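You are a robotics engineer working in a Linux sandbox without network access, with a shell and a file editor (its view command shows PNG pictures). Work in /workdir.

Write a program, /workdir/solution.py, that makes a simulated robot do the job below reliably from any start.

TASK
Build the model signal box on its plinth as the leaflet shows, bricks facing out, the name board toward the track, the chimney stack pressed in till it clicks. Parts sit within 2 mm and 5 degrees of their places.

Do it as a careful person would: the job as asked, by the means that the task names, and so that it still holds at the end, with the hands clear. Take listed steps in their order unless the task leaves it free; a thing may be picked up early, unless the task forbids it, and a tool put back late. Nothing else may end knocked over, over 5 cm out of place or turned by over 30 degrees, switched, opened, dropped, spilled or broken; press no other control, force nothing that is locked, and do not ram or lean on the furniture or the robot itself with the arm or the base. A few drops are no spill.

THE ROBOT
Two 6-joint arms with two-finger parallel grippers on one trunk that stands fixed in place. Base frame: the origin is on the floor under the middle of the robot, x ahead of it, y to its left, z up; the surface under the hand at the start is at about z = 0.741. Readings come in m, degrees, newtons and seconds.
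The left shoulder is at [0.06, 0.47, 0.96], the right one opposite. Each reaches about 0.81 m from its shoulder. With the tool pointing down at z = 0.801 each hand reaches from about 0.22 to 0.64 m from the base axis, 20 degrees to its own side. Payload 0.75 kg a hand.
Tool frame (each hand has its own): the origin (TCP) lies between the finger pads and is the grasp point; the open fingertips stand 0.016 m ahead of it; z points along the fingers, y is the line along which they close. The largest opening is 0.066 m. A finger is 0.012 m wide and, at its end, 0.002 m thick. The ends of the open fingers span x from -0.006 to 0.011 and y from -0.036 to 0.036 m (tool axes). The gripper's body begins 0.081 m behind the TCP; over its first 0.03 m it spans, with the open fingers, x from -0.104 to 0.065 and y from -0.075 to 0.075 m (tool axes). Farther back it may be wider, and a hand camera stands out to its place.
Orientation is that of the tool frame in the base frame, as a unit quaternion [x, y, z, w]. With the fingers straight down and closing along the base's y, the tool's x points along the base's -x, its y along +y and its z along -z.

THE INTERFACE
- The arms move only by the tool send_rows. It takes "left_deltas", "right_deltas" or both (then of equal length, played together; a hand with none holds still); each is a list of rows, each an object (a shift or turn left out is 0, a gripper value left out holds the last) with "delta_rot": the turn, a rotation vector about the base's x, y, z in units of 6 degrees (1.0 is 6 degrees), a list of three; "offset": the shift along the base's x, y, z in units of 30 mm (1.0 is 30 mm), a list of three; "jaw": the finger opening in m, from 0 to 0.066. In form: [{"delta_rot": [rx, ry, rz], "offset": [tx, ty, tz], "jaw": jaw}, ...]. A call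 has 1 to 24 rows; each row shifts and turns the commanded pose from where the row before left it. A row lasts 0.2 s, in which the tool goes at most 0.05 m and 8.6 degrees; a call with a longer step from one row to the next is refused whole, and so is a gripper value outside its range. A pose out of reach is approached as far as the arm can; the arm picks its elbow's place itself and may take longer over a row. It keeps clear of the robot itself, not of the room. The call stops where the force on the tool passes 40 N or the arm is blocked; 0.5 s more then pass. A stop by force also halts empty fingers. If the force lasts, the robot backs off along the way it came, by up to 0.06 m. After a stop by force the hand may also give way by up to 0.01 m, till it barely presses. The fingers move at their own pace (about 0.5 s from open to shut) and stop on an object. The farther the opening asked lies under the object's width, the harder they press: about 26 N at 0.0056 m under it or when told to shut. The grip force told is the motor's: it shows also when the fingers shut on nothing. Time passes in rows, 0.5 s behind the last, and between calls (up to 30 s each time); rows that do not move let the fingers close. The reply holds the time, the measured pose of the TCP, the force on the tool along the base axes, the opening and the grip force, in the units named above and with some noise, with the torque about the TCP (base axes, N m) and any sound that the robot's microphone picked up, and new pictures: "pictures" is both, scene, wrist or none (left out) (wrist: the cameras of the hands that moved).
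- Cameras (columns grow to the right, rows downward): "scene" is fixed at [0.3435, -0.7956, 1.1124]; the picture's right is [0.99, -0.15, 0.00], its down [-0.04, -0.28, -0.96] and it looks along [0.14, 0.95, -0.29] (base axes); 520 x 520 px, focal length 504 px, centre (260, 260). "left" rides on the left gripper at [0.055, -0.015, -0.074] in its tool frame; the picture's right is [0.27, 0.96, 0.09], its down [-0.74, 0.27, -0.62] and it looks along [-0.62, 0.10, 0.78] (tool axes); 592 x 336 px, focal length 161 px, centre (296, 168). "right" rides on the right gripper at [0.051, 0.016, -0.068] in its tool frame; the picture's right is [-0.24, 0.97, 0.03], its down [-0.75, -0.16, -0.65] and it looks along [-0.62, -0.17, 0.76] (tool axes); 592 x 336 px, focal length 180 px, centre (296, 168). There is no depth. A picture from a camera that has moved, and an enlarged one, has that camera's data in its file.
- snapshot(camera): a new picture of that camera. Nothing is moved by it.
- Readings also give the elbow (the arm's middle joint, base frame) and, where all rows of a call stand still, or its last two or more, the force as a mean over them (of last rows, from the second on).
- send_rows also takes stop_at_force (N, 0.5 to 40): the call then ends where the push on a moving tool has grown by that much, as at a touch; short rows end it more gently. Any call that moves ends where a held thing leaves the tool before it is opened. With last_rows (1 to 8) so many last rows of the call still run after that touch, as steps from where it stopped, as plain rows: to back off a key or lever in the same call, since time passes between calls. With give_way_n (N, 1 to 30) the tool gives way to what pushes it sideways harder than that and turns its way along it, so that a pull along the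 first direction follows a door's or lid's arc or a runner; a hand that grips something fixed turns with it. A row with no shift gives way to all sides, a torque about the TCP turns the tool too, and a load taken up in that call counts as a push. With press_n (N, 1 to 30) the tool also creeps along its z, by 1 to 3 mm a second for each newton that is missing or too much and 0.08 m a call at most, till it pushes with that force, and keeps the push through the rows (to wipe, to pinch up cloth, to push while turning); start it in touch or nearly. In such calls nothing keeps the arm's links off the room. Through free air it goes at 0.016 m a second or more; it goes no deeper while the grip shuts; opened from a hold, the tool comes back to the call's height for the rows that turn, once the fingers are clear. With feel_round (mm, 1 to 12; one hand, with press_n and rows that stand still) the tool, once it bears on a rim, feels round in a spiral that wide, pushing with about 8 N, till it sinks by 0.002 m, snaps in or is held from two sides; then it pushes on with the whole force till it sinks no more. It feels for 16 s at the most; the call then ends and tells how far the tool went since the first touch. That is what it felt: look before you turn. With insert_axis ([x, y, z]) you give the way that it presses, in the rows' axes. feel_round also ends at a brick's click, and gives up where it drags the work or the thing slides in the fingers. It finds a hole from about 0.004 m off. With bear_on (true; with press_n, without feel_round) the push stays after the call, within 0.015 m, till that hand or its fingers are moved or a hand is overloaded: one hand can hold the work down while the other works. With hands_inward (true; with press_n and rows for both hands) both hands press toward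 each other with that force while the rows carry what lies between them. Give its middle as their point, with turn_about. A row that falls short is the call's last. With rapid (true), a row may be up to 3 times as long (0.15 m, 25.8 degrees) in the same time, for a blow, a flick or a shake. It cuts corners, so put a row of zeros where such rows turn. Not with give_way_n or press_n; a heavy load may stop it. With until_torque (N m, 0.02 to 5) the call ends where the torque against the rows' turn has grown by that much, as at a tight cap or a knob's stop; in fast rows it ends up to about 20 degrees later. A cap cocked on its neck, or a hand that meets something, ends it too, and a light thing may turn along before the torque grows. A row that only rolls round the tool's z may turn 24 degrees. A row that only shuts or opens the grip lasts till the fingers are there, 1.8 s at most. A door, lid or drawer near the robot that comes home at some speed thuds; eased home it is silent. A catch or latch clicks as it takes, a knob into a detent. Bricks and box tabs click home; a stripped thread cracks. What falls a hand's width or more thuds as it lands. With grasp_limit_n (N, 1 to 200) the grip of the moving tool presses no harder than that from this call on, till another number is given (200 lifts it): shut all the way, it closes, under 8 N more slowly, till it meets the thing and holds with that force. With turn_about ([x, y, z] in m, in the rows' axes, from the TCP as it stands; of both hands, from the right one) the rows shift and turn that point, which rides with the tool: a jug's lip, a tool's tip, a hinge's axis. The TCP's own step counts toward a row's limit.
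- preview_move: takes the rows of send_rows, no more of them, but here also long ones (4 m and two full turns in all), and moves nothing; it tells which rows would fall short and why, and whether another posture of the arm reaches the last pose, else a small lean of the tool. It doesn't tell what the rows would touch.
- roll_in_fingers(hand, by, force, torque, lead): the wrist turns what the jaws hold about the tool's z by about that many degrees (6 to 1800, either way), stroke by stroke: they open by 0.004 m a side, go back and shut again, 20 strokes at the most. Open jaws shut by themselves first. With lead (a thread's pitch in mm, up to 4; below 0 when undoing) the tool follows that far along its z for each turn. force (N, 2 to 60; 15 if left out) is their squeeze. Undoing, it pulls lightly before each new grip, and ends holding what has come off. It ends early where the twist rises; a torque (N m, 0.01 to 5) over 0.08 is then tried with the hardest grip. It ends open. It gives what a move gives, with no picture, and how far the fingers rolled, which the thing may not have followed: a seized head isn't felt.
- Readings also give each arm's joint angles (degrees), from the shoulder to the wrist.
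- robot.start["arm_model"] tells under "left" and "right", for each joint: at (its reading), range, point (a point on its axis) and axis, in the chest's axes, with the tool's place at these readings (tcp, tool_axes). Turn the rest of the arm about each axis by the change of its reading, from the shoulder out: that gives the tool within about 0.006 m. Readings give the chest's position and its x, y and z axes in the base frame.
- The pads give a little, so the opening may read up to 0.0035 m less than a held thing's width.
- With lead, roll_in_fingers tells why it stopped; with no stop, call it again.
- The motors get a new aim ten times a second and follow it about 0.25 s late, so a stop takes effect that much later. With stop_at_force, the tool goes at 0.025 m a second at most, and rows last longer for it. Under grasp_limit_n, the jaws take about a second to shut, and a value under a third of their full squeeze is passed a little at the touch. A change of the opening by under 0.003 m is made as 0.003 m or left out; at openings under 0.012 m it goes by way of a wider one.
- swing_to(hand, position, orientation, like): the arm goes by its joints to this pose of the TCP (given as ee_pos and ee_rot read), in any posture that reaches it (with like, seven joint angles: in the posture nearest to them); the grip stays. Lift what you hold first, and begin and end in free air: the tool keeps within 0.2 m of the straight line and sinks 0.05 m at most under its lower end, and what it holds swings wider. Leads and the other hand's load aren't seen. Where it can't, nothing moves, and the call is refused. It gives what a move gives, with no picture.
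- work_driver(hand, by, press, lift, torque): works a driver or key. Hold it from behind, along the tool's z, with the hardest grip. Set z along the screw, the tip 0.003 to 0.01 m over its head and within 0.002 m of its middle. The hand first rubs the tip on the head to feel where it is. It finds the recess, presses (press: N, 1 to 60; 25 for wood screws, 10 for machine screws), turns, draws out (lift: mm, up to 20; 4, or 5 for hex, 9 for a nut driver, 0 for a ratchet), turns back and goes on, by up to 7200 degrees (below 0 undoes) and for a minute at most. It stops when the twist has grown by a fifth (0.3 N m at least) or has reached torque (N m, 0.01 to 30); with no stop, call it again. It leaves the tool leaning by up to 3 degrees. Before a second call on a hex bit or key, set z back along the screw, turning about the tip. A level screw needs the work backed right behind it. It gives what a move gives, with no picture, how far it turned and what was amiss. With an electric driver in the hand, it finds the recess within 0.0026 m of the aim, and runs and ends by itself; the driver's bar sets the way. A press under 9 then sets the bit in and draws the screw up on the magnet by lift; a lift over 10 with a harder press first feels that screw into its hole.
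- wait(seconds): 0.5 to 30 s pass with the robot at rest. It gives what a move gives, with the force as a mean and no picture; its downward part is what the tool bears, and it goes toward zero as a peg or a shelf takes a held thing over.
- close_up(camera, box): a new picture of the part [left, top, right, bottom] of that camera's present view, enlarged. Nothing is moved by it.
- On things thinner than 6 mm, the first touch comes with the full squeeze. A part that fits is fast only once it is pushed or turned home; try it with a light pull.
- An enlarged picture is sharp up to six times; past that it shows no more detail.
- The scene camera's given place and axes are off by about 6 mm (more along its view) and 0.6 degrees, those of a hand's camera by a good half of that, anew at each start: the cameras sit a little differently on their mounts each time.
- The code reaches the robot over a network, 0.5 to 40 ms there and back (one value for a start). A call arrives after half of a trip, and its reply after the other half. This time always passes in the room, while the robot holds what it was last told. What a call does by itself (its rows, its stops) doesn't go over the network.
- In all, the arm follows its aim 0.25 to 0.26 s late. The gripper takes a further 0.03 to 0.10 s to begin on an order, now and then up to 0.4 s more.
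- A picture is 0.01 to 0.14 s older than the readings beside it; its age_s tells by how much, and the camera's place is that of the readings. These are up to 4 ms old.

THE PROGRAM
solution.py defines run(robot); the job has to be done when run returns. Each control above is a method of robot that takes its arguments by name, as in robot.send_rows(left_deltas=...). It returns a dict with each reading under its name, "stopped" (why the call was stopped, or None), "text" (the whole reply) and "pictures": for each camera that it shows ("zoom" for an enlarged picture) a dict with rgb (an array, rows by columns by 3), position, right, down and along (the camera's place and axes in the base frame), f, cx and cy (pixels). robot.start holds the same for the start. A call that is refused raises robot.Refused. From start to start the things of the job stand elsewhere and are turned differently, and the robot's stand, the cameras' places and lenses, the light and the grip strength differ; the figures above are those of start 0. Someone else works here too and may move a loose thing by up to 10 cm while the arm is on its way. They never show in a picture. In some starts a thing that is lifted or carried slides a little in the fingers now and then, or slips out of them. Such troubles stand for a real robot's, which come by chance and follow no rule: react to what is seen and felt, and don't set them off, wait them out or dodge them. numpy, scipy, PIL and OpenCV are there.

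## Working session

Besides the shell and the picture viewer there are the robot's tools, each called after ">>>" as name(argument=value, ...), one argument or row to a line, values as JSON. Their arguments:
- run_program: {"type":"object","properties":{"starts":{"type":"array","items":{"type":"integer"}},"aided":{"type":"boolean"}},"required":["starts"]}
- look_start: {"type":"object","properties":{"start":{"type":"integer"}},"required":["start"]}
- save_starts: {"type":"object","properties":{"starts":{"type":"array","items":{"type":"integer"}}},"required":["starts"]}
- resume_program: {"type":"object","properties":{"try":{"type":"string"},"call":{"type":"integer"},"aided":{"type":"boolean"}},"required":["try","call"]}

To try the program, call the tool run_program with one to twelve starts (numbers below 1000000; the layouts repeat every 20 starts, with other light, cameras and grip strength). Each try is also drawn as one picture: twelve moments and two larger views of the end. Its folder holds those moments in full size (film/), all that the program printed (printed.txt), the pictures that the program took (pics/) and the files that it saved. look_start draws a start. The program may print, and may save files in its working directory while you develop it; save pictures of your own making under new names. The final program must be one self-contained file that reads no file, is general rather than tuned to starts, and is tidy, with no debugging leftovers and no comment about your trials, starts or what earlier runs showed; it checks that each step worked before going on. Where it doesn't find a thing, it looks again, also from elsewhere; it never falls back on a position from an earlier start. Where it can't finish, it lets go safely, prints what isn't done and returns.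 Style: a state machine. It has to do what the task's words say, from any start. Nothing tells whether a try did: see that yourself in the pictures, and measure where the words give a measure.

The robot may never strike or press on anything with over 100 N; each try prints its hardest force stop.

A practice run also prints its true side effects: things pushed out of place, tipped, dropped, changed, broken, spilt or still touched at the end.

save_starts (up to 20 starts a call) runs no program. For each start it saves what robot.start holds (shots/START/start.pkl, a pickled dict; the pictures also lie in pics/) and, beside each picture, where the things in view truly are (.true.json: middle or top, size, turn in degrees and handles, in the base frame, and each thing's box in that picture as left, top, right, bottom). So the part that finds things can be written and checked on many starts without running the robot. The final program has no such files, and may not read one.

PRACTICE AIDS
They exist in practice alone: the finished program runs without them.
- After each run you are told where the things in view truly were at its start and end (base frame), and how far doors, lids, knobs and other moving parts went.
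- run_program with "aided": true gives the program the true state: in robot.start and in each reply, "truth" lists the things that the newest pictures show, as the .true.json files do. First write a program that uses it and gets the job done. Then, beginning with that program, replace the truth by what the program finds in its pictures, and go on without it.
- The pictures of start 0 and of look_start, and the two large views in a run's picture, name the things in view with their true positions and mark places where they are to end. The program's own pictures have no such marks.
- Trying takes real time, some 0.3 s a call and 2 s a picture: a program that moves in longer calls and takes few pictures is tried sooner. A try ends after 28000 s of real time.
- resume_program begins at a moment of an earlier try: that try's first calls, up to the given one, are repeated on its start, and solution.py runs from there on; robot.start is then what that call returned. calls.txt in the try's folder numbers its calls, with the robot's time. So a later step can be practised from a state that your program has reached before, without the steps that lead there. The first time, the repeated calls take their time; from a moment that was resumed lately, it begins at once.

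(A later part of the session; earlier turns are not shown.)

```bash
cd /workdir && cat src/50_site.py src/60_plan.py
```

```text
# ---------------------------------------------------------------------------------------------
# What is known of the work place
# ---------------------------------------------------------------------------------------------

class Relief:
    """A map of how high things stand, with a margin round each."""

    CELL, HALF = 1.0, 800

    def __init__(self, site, bodies):
        self.back = inv(site.T)
        x, y = np.meshgrid(*[np.arange(-self.HALF, self.HALF, dtype=np.float32)] * 2, sparse=True)
        low, high = site.board.shape.low, site.board.shape.high
        loose = apply(self.back, [body.middle for body in site.bodies()])
        behind = np.clip((y - max(high[1] + 55, loose[:, 1].max() + 40)) * 1.7, 0, 300)
        left, right = min(low[0], loose[:, 0].min()), max(high[0], loose[:, 0].max())
        beside = np.clip((np.maximum(left - x, x - right) - 70) * 1.5, 0, 70)
        self.heights = (np.maximum(behind, beside) + low[2]).astype(np.float32)
        for body in (BEAM, *bodies):
            for corners in body.shape.lumps:
                self._stamp(apply(self.back @ body.T, corners))
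        self._widened = {}

    def _stamp(self, corners):
        low = np.clip(np.floor(corners.min(0)[:2]).astype(int), -self.HALF, self.HALF - 1)
        high = np.clip(np.ceil(corners.max(0)[:2]).astype(int), -self.HALF, self.HALF - 1) + 1
        x, y = np.meshgrid(np.arange(low[0], high[0]), np.arange(low[1], high[1]))
        planes = ConvexHull(corners).equations
        level = -(x[..., None] * planes[:, 0] + y[..., None] * planes[:, 1] + planes[:, 3] - 0.4)
        roofs = planes[:, 2] > -1e-3
        top = (level[..., roofs] / np.maximum(planes[roofs, 2], 1e-3)).min(-1)
        bottom = (level[..., ~roofs] / planes[~roofs, 2]).max(-1)
        cells = y + self.HALF, x + self.HALF
        self.heights[cells] = np.maximum(self.heights[cells], np.where(top > bottom, top, -np.inf))

    def headroom(self, points, margin):
        """How far each point is above the highest thing within the margin round it."""
        if margin not in self._widened:
            disc = cv2.getStructuringElement(cv2.MORPH_ELLIPSE, (2 * margin + 1,) * 2)
            self._widened[margin] = cv2.dilate(self.heights, disc)
        local = apply(self.back, points)
        cells = np.clip(local[..., :2].round().astype(int) + self.HALF, 0, 2 * self.HALF - 1)
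        return local[..., 2] - self._widened[margin][cells[..., 1], cells[..., 0]]


class Site:
    """The board's pose, the kit's scale, the plinth, and the parts that have been found."""

    def __init__(self):
        self.parts = {}
        self.built = []
        self.place(shift((400, 0, 750)) @ turn(Z, -90), 0.96)

    def place(self, T, scale):
        self.T, self.scale = T, scale
        self.shapes = {name: full_size(name).scaled(scale) for name in (*GROUNDS, *PARTS)}
        self.table, self.board, self.plinth = (Body(self.shapes[name], T) for name in GROUNDS)

    @property
    def building(self):
        return [self.plinth, *(self.parts[name] for name in self.built)]

    @property
    def storeys(self):
        """The seated parts that have seats for others."""
        return [name for name in self.built if any(part.parent == name for part in PARTS.values())]

    def stack(self, name):
        """A seated part and all that it carries."""
        return [self.parts[name], *(body for child in self.built if PARTS[child].parent == name
                                    for body in self.stack(child))]

    @property
    def ground_floor(self):
        """The corners of a box round the piers, the lower ones first."""
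        corners = [(BOX_X + x, BOX_Y + y, z) for z in (0, 66) for x in (-60, 60) for y in (-32, 32)]
        return apply(self.plinth.T, np.multiply(corners, self.scale))

    def seat(self, name):
        """Where a part belongs, going by where the part that holds it is."""
        part = PARTS[name]
        parent = self.parts[part.parent].T if part.parent in self.built else (
            self.seat(part.parent) if part.parent in PARTS else self.plinth.T)
        return parent @ pose(part.seat[:3, :3], part.seat[:3, 3] * self.scale)

    def bodies(self, but=None):
        return [self.board, self.plinth, *(body for name, body in self.parts.items() if name != but)]

    def relief(self, but=None):
        return Relief(self, self.bodies(but))


class Cameras:
    """Takes enlarged pictures, and finds from the plinth exactly where they were taken."""

    def __init__(self, robot, site, arms):
        self.robot, self.site, self.arms = robot, site, arms
        self.lenses = {name: (p['f'], np.array([p['cx'], p['cy']]), np.array(p['rgb'].shape[1::-1]))
                       for name, p in robot.start['pictures'].items()}
        self.scene_pose = camera_pose(robot.start['pictures']['scene'])

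    def pose_of(self, name):
        return self.scene_pose if name == 'scene' else self.arms[name].camera_at(self.arms[name].q)

    def window(self, name, centre, zoom, T=None):
        """A view of the part of the camera's picture round that pixel."""
        size = self.lenses[name][2]
        half = size / 2 / np.clip(zoom, 1, 6)
        centre = np.clip(centre, half, size - half)
        box_ = np.r_[centre - half, centre + half].round().astype(int).tolist()
        picture = self.robot.close_up(camera=name, box=box_)['pictures']['zoom']
        T = self.pose_of(name) if T is None else T
        blockers = [BEAM]
        for arm in self.arms.values():
            if arm.name == name:
                blockers += fingers_at(T @ inv(arm.mount), arm.opening)
            else:
                blockers += [Body(HAND, arm.tool), *fingers_at(arm.tool, arm.opening)]
        centre = np.array([picture['cx'], picture['cy']]) - 0.5
        view = View(name, np.asarray(picture['rgb']), picture['f'], centre, T, blockers)
        self.prepare(view)
        return view

    def prepare(self, view):
        view.mask([])
        view.balance([self.site.table, self.site.board, self.site.plinth])

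    def whole(self, name):
        return self.window(name, self.lenses[name][1], 1)

    def close_on(self, name, points, T=None):
        """A view that just holds these points."""
        f, centre, size = self.lenses[name]
        q = apply(inv(self.pose_of(name) if T is None else T), points)
        pixels = np.clip(q[:, :2] / np.maximum(q[:, 2:], 1) * f + centre, 0, size)
        low, high = pixels.min(0), pixels.max(0)
        return self.window(name, (low + high) / 2, (size / (high - low + 10)).min(), T)

    def home_in(self, view, reach, twist_reach, depths=(0,)):
        """Roughly corrects a view whose picture of the plinth may be that far off and turned."""
        site = self.site
        middle, step = site.plinth.middle, max(reach / 20, 3)
        ray = unit(middle - view.eye)
        starts = [shift(ray * depth) @ about(middle, turn(ray, degrees))
                  for degrees in range(-twist_reach, twist_reach + 1, 2) for depth in depths]
        found = scan([view], [site.board, site.plinth], starts, grid(facing(middle, ray), reach, step), 1.5 * step)
        view.move(inv(found[0][1]))
        self.prepare(view)

    @staticmethod
    def register(views, bodies, spread, others=()):
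        """Finds by the edges of some bodies how far off views are that were taken from one place. The last view
        is the closest; `spread` is the shift and turn to be expected."""
        middle = bodies[0].middle
        ray = unit(middle - views[0].eye)
        starts = [shift(ray * depth * spread[0]) @ about(middle, turn(ray, roll * spread[1]))
                  for depth, roll in itertools.product((-1, 0, 1), repeat=2)]
        start = scan(views[-1:], bodies[:1], starts, grid(facing(middle, ray), 14, 1), 1.5, [*bodies, *others])[0][1]
        return best_fit([*(nudges(bodies[0].T, 4) @ start), STILL], views, bodies, others,
                        [Freedom(bodies, views[0].T, np.repeat(spread, 3))], (12, 8, 6, 4, 3, 2))

    def sight_plinth(self, name, spread, *search):
        """A camera's pose as its pictures of the plinth and the board tell it, and the fit that says so."""
        bodies, wide = [self.site.plinth, self.site.board], self.whole(name)
        if search:
            self.home_in(wide, *search)
        wide.move(inv(self.register([wide], bodies, spread).motion))
        fit = self.register([wide, self.close_on(name, apply(bodies[0].T, bodies[0].shape.corners), wide.T)], bodies, spread)
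        return inv(fit.motion) @ wide.T, fit


class Calibration:
    """Estimates the plinth's pose, the kit's scale and the arms' errors from sightings of the plinth."""

    UNMODELLED = np.diag(np.r_[[0.3] * 3, [0.002] * 3] ** 2)

    def __init__(self, site, arms):
        self.site, self.arms = site, list(arms)
        self.start, self.start_scale = site.T, site.scale
        self.spreads = np.concatenate([[20, 20, 10, 0.03, 0.04], *[Arm.ERROR_SPREADS.ravel()] * len(self.arms)])
        self.x = np.zeros(len(self.spreads))
        self.sightings = {arm: [] for arm in self.arms}

    def add(self, arm, camera, information):
        seen = inv(self.site.T) @ camera
        seen[:3, 3] /= self.site.scale
        whiten = inv(np.linalg.cholesky(4 * inv(information) + self.UNMODELLED))
        self.sightings[arm].append((arm.q, seen, whiten))
        for _ in range(2):
            misfit = self._misfit(self.x)
            slopes = np.array([self._misfit(self.x + d) - misfit for d in np.eye(len(self.x)) * 1e-3]).T * 1e3
            weights = np.ones(len(misfit))
            for _ in range(6):
                normal = slopes.T * weights @ slopes + np.eye(len(self.x))
                change = -np.linalg.solve(normal, slopes.T @ (weights * misfit) + self.x)
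                left = np.square(misfit + slopes @ change).reshape(-1, 6).mean(1)
                weights = np.repeat(1 / (1 + left / 4), 6)
            self.x += change
        self.site.place(*self._unpack(self.x))

    def _unpack(self, x):
        values = x * self.spreads
        for arm, errors in zip(self.arms, values[5:].reshape(len(self.arms), -1, 6)):
            arm.errors = errors
        return self.start @ pose(rot(Z * values[3]), values[:3]), self.start_scale + values[4]

    def _misfit(self, x):
        T, scale = self._unpack(x)
        misfits = []
        for arm, sightings in self.sightings.items():
            if sightings:
                q, seen, whiten = (np.array(c) for c in zip(*sightings))
                seen[:, :3, 3] *= scale
                off = inv(arm.camera_at(q)) @ T @ seen
                misfits += list(np.einsum('nij,nj->ni', whiten, np.c_[off[:, :3, 3], rotvec(off[:, :3, :3])]))
        return np.concatenate(misfits)


# ---------------------------------------------------------------------------------------------
# Planning how to move a part
# ---------------------------------------------------------------------------------------------

@functools.cache
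def resting_turns(name):
    """The orientations in which a part rests on a level top, the upright one first."""
    shape = full_size(name)
    planes, centre = ConvexHull(shape.corners).equations, shape.points.mean(0)
    turns = [STILL]
    for side in PARTS[name].rests:
        near = planes[planes[:, :3] @ unit(side) > 0.85]
        under = near[np.argmax((near[:, :3] @ centre + near[:, 3]) / (near[:, :3] @ unit(side)))]
        turns.append(pose(Rotation.align_vectors(-Z, under[:3] + 1e-6 * Y)[0].as_matrix()))
    return turns


def entry_pose(part, scale, corner, height=0.0):
    """A part's pose, in its seat's axes, with one corner of its foot dipped to that height above
    the seat's rim, a little inside the seat's own corner."""
    sides, slopes = np.array([*corner, 0]), np.radians(part.tilt) * corner
    tilt = rot([-slopes[1], slopes[0], 0])
    tilt = rot(Z * (np.radians(part.skew * corner[0] * corner[1]) - np.arctan2(tilt[1, 0], tilt[0, 0]))) @ tilt
    offset = Z * (part.depth * scale + height) + X * part.slant * max(height - 4, 0) - sides * (*part.inset, 0)
    return shift(offset) @ about(sides * (*part.foot, 0) * scale, tilt)


def held_aloft(site, shape, grasp):
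    """The poses that a part can be given high over the board, held in that grasp."""
    poses = OUTLOOKS @ inv(grasp)
    poses[:, :3, 3] = site.board.middle + Z * 150 - poses[:, :3, :3] @ shape.middle
    return poses


@dataclasses.dataclass
class Plan:
    """How a hand takes a part."""

    cost: float
    arm: Arm
    width: float
    pick: np.ndarray     # the tool's pose as it takes the part
    opening: float       # of the fingers as they come round the part


@dataclasses.dataclass
class Way:
    """How a held part goes into its seat."""

    cost: float
    fold: np.ndarray     # which of its like turns it takes there
    corner: tuple        # the corner that goes in first
    shortfall: float     # how far above its seat it is let go


@dataclasses.dataclass
class Stopover:
    """Where a held part is put down, to be taken anew."""

    cost: float
    T: np.ndarray


@dataclasses.dataclass
class Meeting:
    """Where a held part is handed over, and how the other hand takes it."""

    cost: float
    T: np.ndarray
    taker: Plan


def cheapest(options):
    return min((option for option in options if option and option.cost < np.inf),
               key=lambda option: option.cost, default=None)


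class Planner:
    """Finds the arms and grasps with which a part gets from where it lies into its seat."""

    GAPS = ((12, 0.0), (7, 0.4), (4, 1.5), (2.5, 3.5))   # room beside each open finger, and what it costs
    SQUARE = ((0, 0),)                                   # cant and skew of the fingers against the part
    ASKEW = sorted(itertools.product((0, 6, -6, 12, -12, 20, -20, 30, -30), (0, 8, -8, 16, -16, 25, -25, 35, -35)),
                   key=lambda slants: np.abs(slants).sum())
    RELEASE = 5.0                                        # by how much the fingers open to let go
    DETOUR = 3.0                                         # what any change of grasp costs
    FAIR = 6.0                                           # under this cost, no detour is looked for

    def __init__(self, site, arms, name):
        self.site, self.arms, self.name, self.part = site, list(arms), name, PARTS[name]
        self.shape = site.shapes[name]
        self.relief = site.relief(but=name)
        self.grasps, self.widths, self.costs = (np.array(c) for c in zip(*self._grasps()))

    def _grasps(self):
        scale = self.site.scale
        for kind, (axis, width, places) in enumerate(self.part.grips):
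            inner = finger_points(width * scale + 2.4)
            for (rank, place), bite, sign, degrees in itertools.product(
                    enumerate(places), (6, 4, 2), (1, -1), np.arange(0, 360, 7.5)):
                along = rot(axis * np.radians(degrees)) @ (X if axis[2] else -Z)
                grasp = pose(np.array([np.cross(sign * axis, along), sign * axis, along]).T,
                             np.multiply(place, scale) + bite * along)
                room = np.maximum((self.shape.high - self.shape.low) / 2 - 1.5, 3.5)
                within = (np.abs(grasp[:3, 3] - self.shape.middle) < room)[axis == 0].all()
                if within and self.shape.distance(apply(grasp, inner)).min() > 0:
                    yield grasp, width * scale, 0.1 * rank + 0.15 * (6 - bite) + 1.5 * (kind and self.part.folds == 1)

    @staticmethod
    def strain(arm, tools, slack=0):
        """What it costs the arm to work at these poses; infinite where it can't."""
        lean = np.degrees(np.arccos(np.clip(-tools[..., 2, 2], -1, 1)))
        cost = np.full(lean.shape, np.inf)
        near = lean < 78 + 6 * slack
        leeway = np.minimum(arm.leeway(tools[near]), arm.leeway(shift(Z * 50) @ tools[near]) + 4) + 2.5 * slack
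        cost[near] = np.where(leeway > 0, (lean[near] / 40) ** 2 + 3 * np.exp(-leeway.clip(0) / 10), np.inf)
        return cost

    def crowding(self, tools, openings, slack=0):
        """What it costs to come down to these poses; infinite where the gripper would hit something."""
        hand, fingers = apply(tools, HAND_POINTS), apply(tools, finger_points(openings))
        cost = np.zeros(len(tools))
        for points, margin, height, price in ((hand, 8 - 4 * slack, 6 - 3 * slack, np.inf), (hand, 16, 20, 1),
                                              (fingers, 1 - slack, -2 * slack, np.inf), (fingers, 3, 0, 1.5),
                                              (fingers, 8, 0, 0.5)):
            cost[self.relief.headroom(points, margin).min(-1) < height] += price
        return cost

    def touch(self, point):
        """The best arm and pose for putting the shut fingers on a point."""
        tools = shift(point) @ OUTLOOKS
        crowding = self.crowding(tools, np.zeros(len(tools))) + 2 * np.abs(tools[:, 2, 0])
        costs = np.array([self.strain(arm, tools) + crowding for arm in self.arms])
        arm, k = np.unravel_index(costs.argmin(), costs.shape)
        return self.arms[arm], tools[k]

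    def _settled(self, T, tools, widths, openings):
        """Raises the tool's poses clear of the ground, and tells what that costs; infinite where the open
        fingers would hit the part or the closing ones miss it."""
        def distances(points):
            local = apply(inv(T) @ tools, points)
            return self.shape.distance(local.reshape(-1, 3)).reshape(local.shape[:2])

        fingers = finger_points(openings)
        tips = apply(tools, fingers[:, np.tile(FINGER_POINTS[:, 2] > -15, 2)])
        rise = np.clip(0.3 - self.relief.headroom(tips, 1).min(1), 0, 4 + 30 * np.abs(tools[:, 2, 1]))
        tools[:, 2, 3] += rise
        costs = np.where(distances(fingers).min(1) > 1.8, rise / 3, np.inf)
        for side, (back, price) in itertools.product((1, -1), ((1.5, np.inf), (3, 0.5))):
            pad = np.array(list(itertools.product((-3, 0, 3), (-side, -2.5 * side), -back - np.arange(0, 12, 2))))
            costs[distances(pad + np.multiply.outer(widths, side * Y / 2)[:, None]).min(1) > 0] += price
        return costs

    def picking(self, arm, T, before, slants=SQUARE):
        """Adds to the costs of the grasps that of taking or leaving the part at a pose. Also gives,
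        for each grasp, the tool's pose there and the opening of the fingers."""
        square = T @ self.grasps
        costs, tools, openings = np.full(len(square), np.inf), square.copy(), np.zeros(len(square))
        for cant, skew in slants:
            base = before + abs(cant) / 4 + abs(skew) / 7 + 3 * np.abs(square[:, 2, 1])
            k = np.flatnonzero((base < costs) & (np.abs(square[:, 2, 1]) < 0.6))
            slanted = square @ turn(X, cant)
            slanted[:, :3, :3] = spin(2, np.radians(skew)) @ slanted[:, :3, :3]
            base[k] += self.strain(arm, slanted[k])
            for gap, price in self.GAPS:
                k = k[base[k] + price < costs[k]]
                if len(k):
                    opening, chosen = np.minimum(self.widths[k] + 2 * gap + abs(skew) / 3, WIDE_OPEN), slanted[k]
                    total = base[k] + price + self._settled(T, chosen, self.widths[k], opening)
                    total += self.crowding(chosen, opening)
                    wins = total < costs[k]
                    costs[k[wins]], tools[k[wins]], openings[k[wins]] = total[wins], chosen[wins], opening[wins]
        return costs, tools, openings

    def _seating(self, arm, grasps, widths, slack=0):
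        """For each fold and first corner, the costs and shortfalls of going in with these grasps."""
        seat, part = self.site.seat(self.name), self.part
        shortfalls = np.linspace(0, part.early, 4)
        for fold in (turn(Z, 360 * k / part.folds) for k in range(part.folds)):
            home = seat @ fold @ grasps
            strain = self.strain(arm, home, slack)
            k = np.flatnonzero(np.isfinite(strain))
            ends = np.zeros((len(shortfalls), len(grasps)))
            for end, short in zip(ends, shortfalls):
                end[k] = self.crowding(shift(Z * short) @ home[k], widths[k] + self.RELEASE, slack) + short / part.early
            for corner in part.corners:
                tools = seat @ entry_pose(part, self.site.scale, corner) @ fold @ grasps[k]
                costs = strain / 2 + ends.min(0)
                costs[k] += (self.strain(arm, tools, slack) + self.crowding(tools, widths[k], slack)) / 2
                yield costs, fold, corner, shortfalls[ends.argmin(0)]

    def seatings(self):
        """For each arm, what it costs to seat the part with each grasp."""
        return {arm: self.costs + np.min([costs for costs, *_ in self._seating(arm, self.grasps, self.widths)], 0)
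                for arm in self.arms}

    def free_poses(self):
        """Poses in which the part could be left on the bare board."""
        dice, board, rests = np.random.default_rng(0), self.site.board, resting_turns(self.name)
        poses = dice.choice(rests[:1] * len(rests) + rests[1:], 12000) @ shift(-self.shape.middle)
        poses[:, :3] = spin(2, dice.uniform(0, 2 * np.pi, len(poses))) @ poses[:, :3]
        poses[:, :2, 3] += dice.uniform(board.shape.low[:2] + 24, board.shape.high[:2] - 18, (len(poses), 2))
        poses[:, 2, 3] -= apply(poses, self.shape.corners)[..., 2].min(1)
        shadows = apply(board.T, apply(poses, np.r_[self.shape.corners, self.shape.points[:60]]) * (1, 1, 0))
        return board.T @ poses[self.relief.headroom(shadows, 8).min(1) > -1][:300]

    def prospects(self):
        """What it costs to get the part seated, with stopovers if need be: from each arm's grasps, and from
        each of the free poses."""
        leaving = {arm: np.array([self.picking(arm, T, 0 * self.costs)[0] for T in self.free_poses]) for arm in self.arms}
        ahead = self.seatings
        for _ in range(4):
            resting = self.DETOUR + np.min([(leaving[arm] + ahead[arm]).min(1) for arm in self.arms], 0)
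            ahead = {arm: np.minimum(ahead[arm], self.costs + (leaving[arm].T + resting).min(1)) for arm in self.arms}
        return ahead, resting

    def _picks(self, T, ahead, slants):
        """The ways to take the part at a pose, the best first, given what each grasp costs from there on."""
        plans = []
        for arm in self.arms:
            costs, tools, openings = self.picking(arm, T, ahead[arm], slants)
            plans += [Plan(costs[k], arm, self.widths[k], tools[k], openings[k]) for k in np.flatnonzero(costs < np.inf)]
        return sorted(plans, key=lambda plan: plan.cost)

    def plan(self, T):
        """The best way to take the part at a pose."""
        plans = self._picks(T, self.seatings, self.SQUARE)
        if not plans or plans[0].cost > self.FAIR:
            plans = self._picks(T, self.prospects[0], self.ASKEW)
        if not plans or plans[0].cost > 3 * self.FAIR:
            for plan in self._picks(T, dict.fromkeys(self.arms, self.costs), self.ASKEW)[:120:4]:
                if meeting := self.meeting(plan.arm, inv(T) @ plan.pick, plan.width):
                    plans.append(dataclasses.replace(plan, cost=plan.cost + meeting.cost))
        return cheapest(plans)

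    # What can be done with the part once an arm has it in a grasp of some width

    def ways(self, arm, grasp, width):
        """The ways in which it can be seated, the best first."""
        for slack in (0, 1):
            ways = [Way(costs[0] + 2 * slack, fold, corner, shortfalls[0])
                    for costs, fold, corner, shortfalls in self._seating(arm, grasp[None], np.array([width]), slack)]
            if best := cheapest(ways):
                return sorted((way for way in ways if way.cost < best.cost + 1 and way.fold is best.fold),
                              key=lambda way: way.cost)
        return []

    def stopover(self, arm, grasp, width):
        tools = self.free_poses @ grasp
        costs = np.min([self.strain(arm, tools, slack) + 3 * slack
                        + self.crowding(tools, np.full(len(tools), width + self.RELEASE), slack) for slack in (0, 1)], 0)
        return cheapest(map(Stopover, costs + np.minimum(self.prospects[1], 100), self.free_poses))

    def meeting(self, arm, grasp, width):
        taker, = set(self.arms) - {arm}
        ahead, openings = self.prospects[0][taker], np.minimum(self.widths + 22, WIDE_OPEN)
        k = np.flatnonzero((ahead < np.inf) & (self.grasps[:, :3, 2] @ grasp[:3, 2] < 0.3))
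        for points, gap in ((finger_points(self.widths), 6), (finger_points(openings), 6),
                            (np.tile(HAND_POINTS, (len(openings), 1, 1)), 20)):
            for body in (Body(HAND, grasp), *fingers_at(grasp, width), *fingers_at(grasp, width + 12)):
                spread = apply(self.grasps[k], points[k])
                k = k[body.distance(spread.reshape(-1, 3)).reshape(spread.shape[:2]).min(1) > gap]
        poses = held_aloft(self.site, self.shape, grasp)
        giving, meetings = self.strain(arm, poses @ grasp) + 2 * self.DETOUR, []
        for cost, T in zip(giving[giving < np.inf], poses[giving < np.inf]) if len(k) else ():
            costs = cost + ahead[k] + self.strain(taker, T @ self.grasps[k])
            best = k[costs.argmin()]
            meetings.append(Meeting(costs.min(), T, Plan(0, taker, self.widths[best], T @ self.grasps[best], openings[best])))
        return cheapest(meetings)
```

```bash
cd /workdir && cat src/70_rig.py src/72_search.py
```

```text
# ---------------------------------------------------------------------------------------------
# Moving about and looking
# ---------------------------------------------------------------------------------------------

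OUTLOOKS = np.array([turn(X, sideways) @ turn(Y, forward) @ turn(Z, roll) @ DOWN for roll in range(0, 360, 20)
                     for sideways in range(-45, 46, 15) for forward in range(-75, 46, 15)])


def squaring(tool, T, share=1.0):
    """That share of the motion by which closing fingers turn a part square between them."""
    cosines = tool[:3, 1] @ T[:3, :3]
    k = np.abs(cosines).argmax()
    axis = unit(np.cross(T[:3, k] * cosines[k], tool[:3, 1]))
    return about(apply(tool, -Z * 3), rot(axis * share * np.arccos(min(abs(cosines[k]), 1))))


@dataclasses.dataclass
class Load:
    """A part in the fingers."""

    arm: Arm
    name: str
    shape: Shape
    width: float
    grip: np.ndarray         # its pose in the tool's axes
    failures: int = 0        # how many steps have gone wrong in this grip

    @property
    def body(self):
        return Body(self.shape, self.arm.tool @ self.grip)

    @property
    def held(self):
        return self.arm.opening > min(self.width / 2, 5)

    @property
    def askew(self):
        return angle(squaring(STILL, self.grip), STILL) > 6

    def tool_for(self, T):
        return T @ inv(self.grip)


class Rig:
    """Both arms and the cameras."""

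    LOOSE_HEIGHT = 62    # no loose part stands higher than this
    NEAREST = 110        # the hands stay this far ahead of the robot's middle

    def __init__(self, robot, site):
        self.site = site
        self.arms = {name: Arm(robot, name) for name in ('left', 'right')}
        self.cameras = Cameras(robot, site, self.arms)
        self.calibration, self.calibrated = None, False
        self.load = None
        self.watcher = None

    def bulk(self, arm):
        """Points on the gripper and on what it holds, in the tool's axes."""
        points = [HAND_POINTS, finger_points(arm.opening)]
        if self.load and self.load.arm is arm:
            points.append(apply(self.load.grip, np.r_[self.load.shape.corners, self.load.shape.points[:60]]))
        return np.concatenate(points)

    def other(self, arm):
        return self.arms['left' if arm.name == 'right' else 'right']

    def travel(self, arm, tool):
        """Goes from one pose in free air to another, with the other arm out of the way."""
        self.park(self.other(arm))
        self.cross(arm, tool)

    def park(self, arm):
        """Takes an arm out of the way; one that only watches goes first."""
        watcher, self.watcher = self.watcher, None
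        for leaving in filter(None, (watcher, arm)):
            if np.abs(leaving.q - leaving.home).max() > 0.15:
                self.cross(leaving, leaving.tool_at(leaving.home))

    def park_all(self):
        for arm in sorted(self.arms.values(), key=lambda arm: -arm.tool[2, 3]):
            self.park(arm)

    def cross(self, arm, end):
        """Goes up, across and down."""
        arm.bias = STILL
        start, points, relief = arm.tool, self.bulk(arm), self.site.relief()
        near = apart(start, end) < 80 and angle(start, end) < 25
        lows = [apply(T, points)[:, 2].min() - self.site.T[2, 3] for T in (start, end)]
        for height in (min(lows) if near else self.LOOSE_HEIGHT + 30) + np.arange(0, 320, 20):
            rises = np.maximum(height - np.array(lows), 0)
            up, down = (arm.along(between(T, shift(Z * rise) @ T, int(rise / 40) + 1), arm.posture(T))
                        for T, rise in zip((start, end), rises))
            swept = apply(arm.tool_at(np.linspace(up[-1], down[-1], 40)), points)
            if near and relief.headroom(swept, 8).min() > 10:
                break
            if relief.headroom(swept, 25).min() > 25 and swept[..., 2].min() > self.site.T[2, 3] + self.LOOSE_HEIGHT + 20:
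                break
        arm.move([*up, up[-1], down[-1], *down[::-1], *arm.along([end], down[0])])

    def room_at(self, arm, tool, relief):
        return arm.leeway(tool) > 1 and relief.headroom(apply(tool, self.bulk(arm)), 16).min() > 20

    def aloft(self, arm, tool, relief):
        """Whether the hand is clear of everything at this pose, also of parts that haven't been found."""
        nearest, _, lowest = apply(tool, self.bulk(arm)).min(0)
        return nearest > self.NEAREST and lowest > self.site.T[2, 3] + self.LOOSE_HEIGHT + 20 and self.room_at(arm, tool, relief)

    def _vantages(self, arms, target, direction, distance, past=()):
        """Arms and poses from which the target can be seen past some bodies, from about that direction."""
        relief, options = self.site.relief(), []
        for arm, farther in itertools.product(arms, (0, 50, 110)):
            tools = arm.sight_pose(target, OUTLOOKS, distance + farther)
            tools = tools[arm.leeway(tools) > 6]
            off = np.arccos(np.clip(unit((tools @ arm.mount)[:, :3, 3] - target) @ unit(direction), -1, 1))
            costs = off + 0.08 * np.linalg.norm(arm.posture(tools) - arm.q, axis=1) + farther / 500
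            options += zip(costs, itertools.repeat(arm), tools)
        for _, arm, tool in sorted(options, key=lambda option: option[0]):
            eye = (tool @ arm.mount)[:3, 3]
            if self.aloft(arm, tool, relief) and not any(body.hides(target[None], eye)[0] for body in (BEAM, *past)):
                yield arm, tool

    def look_at(self, points, direction, distance, past):
        """A view of these points from one of the hands."""
        for arm, tool in self._vantages(self.arms.values(), points.mean(0), direction, distance, past):
            self.travel(arm, tool)
            return self.cameras.close_on(arm.name, points)
        raise Trouble('no hand can get a look there')

    def post_watcher(self, worker, points):
        """Has the idle hand look at the points that the other is about to come down to, from across the
        scene camera's line of sight."""
        across = unit(np.cross(Z, self.cameras.scene_pose[:3, 3] - points[0]))
        direction = unit(-across * np.sign(across[0]) - self.site.T[:3, 1]) + 0.5 * Z
        hand = [Body(HAND, shift(-Z * lower) @ worker.tool) for lower in (15, 40)]
        for arm, tool in self._vantages([self.other(worker)], points.mean(0), direction, 260):
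            if max(body.hides(points, (tool @ arm.mount)[:3, 3]).mean() for body in hand) < 0.3 \
                    and arm.clearance(worker, np.linspace(arm.q, arm.posture(tool), 10)) > 55:
                self.watcher = arm
                trace('watcher', np.degrees(arm.posture(tool)), apply(inv(self.site.T), (tool @ arm.mount)[:3, 3]))
                return self.cross(arm, tool)

    # Calibration

    def calibrate(self):
        self.park_all()
        self._spot_plinth()
        self.calibration = Calibration(self.site, self.arms.values())
        for arm in self.arms.values():
            self._fit_fingers(arm)
            for tool in self._stations(arm, 16):
                self.travel(arm, tool)
                known = len(self.calibration.sightings[arm])
                search = (60, 8, (-20, 0, 20)) if not known else (30, 4) if known < 4 else ()
                camera, fit = self.cameras.sight_plinth(arm.name, (10, 2), *search)
                trace('sight', fit.share, tw(inv(arm.camera_at(arm.q)) @ camera))
                if fit.share > 0.76:
                    self.calibration.add(arm, camera, fit.information)
            if len(self.calibration.sightings[arm]) < 6:
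                raise Trouble(f'the {arm.name} camera does not find the plinth')
            self.park(arm)
        self.cameras.scene_pose, fit = self.cameras.sight_plinth('scene', (20, 2), 40, 2, (-25, 0, 25))
        trace('scene', fit.share)
        self.calibrated = True

    def _spot_plinth(self):
        site = self.site
        view = self.cameras.whole('scene')
        for reach, step, yaws, heights in ((240, 12, range(-30, 31, 4), (0,)), (24, 4, range(-4, 5), (-16, 0, 16))):
            found = scan([view], [site.board, site.plinth], grid(site.T, 0, 1, yaws, heights), grid(site.T, reach, step), step)
            site.place(found[0][1] @ site.T, site.scale)
            self.cameras.prepare(view)
        bodies = [site.board, site.plinth]
        T = Fit([view], bodies, [], [Freedom(bodies, site.T, (20, 20, 20, 1, 1, 3))], (6, 4, 3, 2)).motion @ site.T
        site.place(shift(T[:3, 3]) @ turn(Z, np.degrees(np.arctan2(T[1, 0], T[0, 0]))), site.scale)

    def _fit_fingers(self, arm):
        """Finds how the hand's camera truly sits against the fingers."""
        best, mount = 0, arm.mount
        tips = list(itertools.product((-12, 10), (-40, 40), (-16, 8)))
        for opening, place in ((48, (0, 230, 170)), (42, (-130, 330, 190)), (52, (-80, 150, 200))):
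            self.travel(arm, shift(self.site.T[:3, 3] + np.multiply(place, (1, arm.side, 1))) @ DOWN)
            arm.grip(opening)
            view = self.cameras.close_on(arm.name, apply(arm.tool, tips))
            fingers, view.blockers = fingers_at(arm.tool, arm.opening), []
            view.mask([])
            found = scan([view], fingers, grid(view.T, 0, 1, lifts=range(-10, 11, 2)), grid(view.T, 12, 1), 1.5)
            fit = best_fit([motion for _, motion in found], [view], fingers, [],
                           [Freedom(fingers, view.T, np.repeat((6, 0.3), 3))], (8, 6, 4, 3, 2, 2))
            show('fingers', [view], [finger.moved(fit.motion) for finger in fingers])
            trace('fingers', fit.share, tw(inv(arm.mount) @ inv(fit.motion @ arm.tool) @ view.T))
            if fit.share > best:
                best, mount = fit.share, inv(fit.motion @ arm.tool) @ view.T
            if best > 0.8:
                break
        arm.mount = mount
        arm.grip(WIDE_OPEN)

    def _stations(self, arm, count):
        """Poses from which the arm can see the plinth, in postures as unlike each other as can be."""
        dice, relief, tools = np.random.default_rng(0), self.site.relief(), []
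        while len(tools) < 400:
            heading, lean, roll, distance, aside = dice.uniform((0, 0, 0, 170, -190), (360, 62, 360, 330, 190))
            orientation = turn(Z, heading) @ turn(X, lean) @ turn(Z, roll) @ DOWN
            tool = arm.sight_pose(self.site.plinth.middle, orientation, distance) @ shift(arm.mount[:3, 0] * aside)
            if abs(aside) < 0.6 * distance and arm.leeway(tool) > 6 and self.aloft(arm, shift(-Z * 35) @ tool, relief):
                tools.append(tool)
        postures = arm.posture(np.array(tools))
        unlike = cdist(postures, postures, 'seuclidean')
        chosen = [unlike.max(1).argmin()]
        while len(chosen) < count:
            chosen.append(unlike[chosen].min(0).argmax())
        route = chosen[:1]
        while len(route) < count:
            route.append(min(set(chosen) - set(route), key=lambda k: np.abs(postures[k] - postures[route[-1]]).sum()))
        return [tools[k] for k in route]


# ---------------------------------------------------------------------------------------------
# Finding the parts
# ---------------------------------------------------------------------------------------------

@dataclasses.dataclass
class Match:
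    """A pose in which the pictures may show a part, and how well they do."""

    quality: float
    name: str
    T: np.ndarray
    views: list

    def __lt__(self, other):
        return self.quality < other.quality


def jitters(centre, size):
    """Many small motions round a point, of up to some times `size` millimetres; the first is none."""
    draws = np.random.default_rng(0).normal(size=(700, 6)) * np.linspace(0, size, 700)[:, None]
    motions = np.tile(STILL, (len(draws), 1, 1))
    motions[:, :3, :3], motions[:, :3, 3] = Rotation.from_rotvec(draws[:, 3:] * 0.07).as_matrix(), draws[:, :3]
    return shift(centre) @ motions @ shift(-centre)


class Search:
    """Looks for loose parts in what some views show besides the bodies that are known."""

    CELL, LEVELS = 3, (2.0, 8.0, 18.0, 36.0)
    LEANS = [turn(axis, degrees) for axis in (X, Y) for degrees in (-55, -28, 28, 55)]

    def __init__(self, site, views, known):
        self.site, self.views, self.known = site, views, known
        grounds = [site.board, *site.building]
        for view in views:
            view.mask([body for body in known if body not in grounds], grounds)

    def _on_ground(self, points):
        """The points of the table, the board, the plinth or its floor that lie under these."""
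        site, heights = self.site, self.site.T[2, 3] + self.site.board.shape.low[2]
        decks = [(site.parts[name], site.shapes[name].high[2]) for name in site.storeys[:1]]
        for body, top in ((site.board, 0), (site.plinth, GROUND * site.scale), *decks):
            local = apply(inv(body.T), points)
            over = ((local > body.shape.low) & (local < body.shape.high))[..., :2].all(-1)
            heights = np.where(over, body.T[2, 3] + top, heights)
        return points * (1, 1, 0) + np.multiply.outer(heights, Z)

    def _stances(self, name, yaws, leans=(STILL,)):
        """The poses in which a part touches the ground with its middle over the origin."""
        shape = self.site.shapes[name]
        for (k, rest), lean, yaw in itertools.product(enumerate(resting_turns(name)), leans, yaws):
            if k or yaw < 360 / PARTS[name].folds:
                T = turn(Z, yaw) @ lean @ rest @ shift(-shape.middle)
                yield shift(-Z * apply(T, shape.corners)[:, 2].min()) @ T

    def _likeness(self, shape, points):
        """How much each point has the shape's colours from all sides, from 0 to 1."""
        materials = np.flatnonzero(np.bincount(shape.materials) > 0.08 * len(shape.materials))
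        total, weight = 0, 0.6
        for view in self.views:
            small, share = view.reduced(2), 0.3 if view.camera == 'scene' else 1
            evidence = np.max([small.evidence(2 * k + side) for k in materials for side in (0, 1)], 0)
            values = sample(np.dstack([np.clip(evidence + 0.6, 0, 1) * small.free, small.free]), small.project(points))
            total, weight = total + share * values[..., 0], weight + share * values[..., 1]
        return (total / weight) ** 2

    def spots(self, name, count):
        """The places where something of about the part's colours and outline stands."""
        def cells(xs, ys):
            return np.stack(np.meshgrid(np.arange(*xs, self.CELL), np.arange(*ys, self.CELL), self.LEVELS), -1)

        shape = self.site.shapes[name]
        area = cells((-450, 450), (-210, 280))
        points = self._on_ground(apply(self.site.T, area)) + area * Z
        likeness, rating = self._likeness(shape, points), -1
        half = (shape.radius // self.CELL + 3) * self.CELL
        near = cells((-half, half + 1), (-half, half + 1))
        for T in self._stances(name, range(0, 360, 10 if shape.radius > 45 else 20)):
            inside = Body(shape, T).distance(near.reshape(-1, 3)).reshape(near.shape[:3]) < 1.5
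            hull = ConvexHull(apply(T, shape.corners)).equations
            around = np.abs((near @ hull[:, :3].T + hull[:, 3]).max(-1) - 7) < 3
            kernel = inside / inside.sum() - around / around.sum()
            rating = np.maximum(rating, sum(cv2.filter2D(likeness[..., k], -1, kernel[..., k]) for k in range(len(self.LEVELS))))
        places, spots = points[:, :, 1], []
        for _ in range(count):
            spots.append(places[np.unravel_index(rating.argmax(), rating.shape)])
            rating[np.linalg.norm(places - spots[-1], axis=-1) < 10 + shape.radius / 3] = -1
        return spots

    def _views_of(self, point):
        """The views that show a point best; of the scene camera, only one."""
        def plainness(view):
            pixel = view.project(point)
            return view.sees(point[None], view.blockers)[0] - np.abs(pixel / view.size - 0.5).max()

        ranked = sorted((view for view in self.views if view.frames(point)), key=plainness, reverse=True)
        best = [view for view in ranked if view.camera != 'scene'][:4] + [view for view in ranked if view.camera == 'scene'][:1]
        for view in set(self.views) - set(best):
            view.forget()
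        return best

    def _guesses(self, name, spot, leans):
        """Scores and poses of a part that rests on the ground near a spot, the best first."""
        shape, views, found = self.site.shapes[name], self._views_of(spot), []
        step = 1.5 + shape.radius / 25
        motions = grid(shift(spot), 7 + shape.radius / 10, step, (-10, 0, 10))
        motions[:, 2, 3] += self._on_ground(apply(motions, spot[None])[:, 0])[:, 2]
        central = motions[len(motions) // 2]
        for stance in self._stances(name, range(0, 360, 30), leans):
            T = shift((*spot[:2], 0)) @ stance
            scores = sweep(views, [Body(shape, central @ T)], motions @ inv(central), step, self.known)
            found.append((scores.max(), motions[scores.argmax()] @ T))
        return sorted(found, key=lambda guess: -guess[0])

    def _polish(self, name, T):
        """The best match near a pose, in which the part may also lean."""
        body = Body(self.site.shapes[name], T)
        views = self._views_of(body.middle)
        for size in (3, 3, 2, 1.3, 0.8):
            body = body.moved(scan(views, [body], [STILL], jitters(body.middle, size), 1 + size / 2, self.known)[0][1])
        freedoms = [Freedom([body], shift(body.middle), (1, 1, 1, 4, 4, 4)), *unsteady(views)]
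        fit = Fit(views, [body], self.known, freedoms, (4, 3, 2, 2))
        body, views = body.moved(fit.motion), [view.moved(fit.motion_of(view)) for view in views]
        score = sweep(views, [body], STILL[None], 1.2, self.known, (1, 1))[0]
        return Match(score + fit.share * min(len(views) / 2, 1), name, body.T, views)

    def _right_way_round(self, match, names):
        """Tells by the colours which way round the part lies, and which of the parts with that outline it is."""
        def colours(option):
            body = Body(self.site.shapes[option[0]], option[1])
            return sweep(match.views, [body], STILL[None], 0.8, self.known, (1, 0))[0] + 0.02 * body.T[2, 2]

        middle = self.site.shapes[match.name].middle * Z
        poses = [match.T, *(match.T @ about(middle, turn(axis, 180)) for axis in (X, Y, Z))]
        name, T = max(itertools.product(names, poses), key=colours)
        return match if T is match.T and name == match.name else self._polish(name, T)

    def match(self, name, spots, twins, leans=(STILL,), hunches=()):
        """The best match near any of the spots, or of the poses given as hunches. It may turn out to be one
        of the part's twins."""
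        guesses = [guess for spot in spots for guess in self._guesses(name, spot, leans)[:2 + len(leans)]]
        poses = [T for _, T in sorted(guesses, key=lambda guess: -guess[0])[:4 + len(leans)]]
        return self._right_way_round(max(self._polish(name, T) for T in (*hunches, *poses)), [name, *twins])
```

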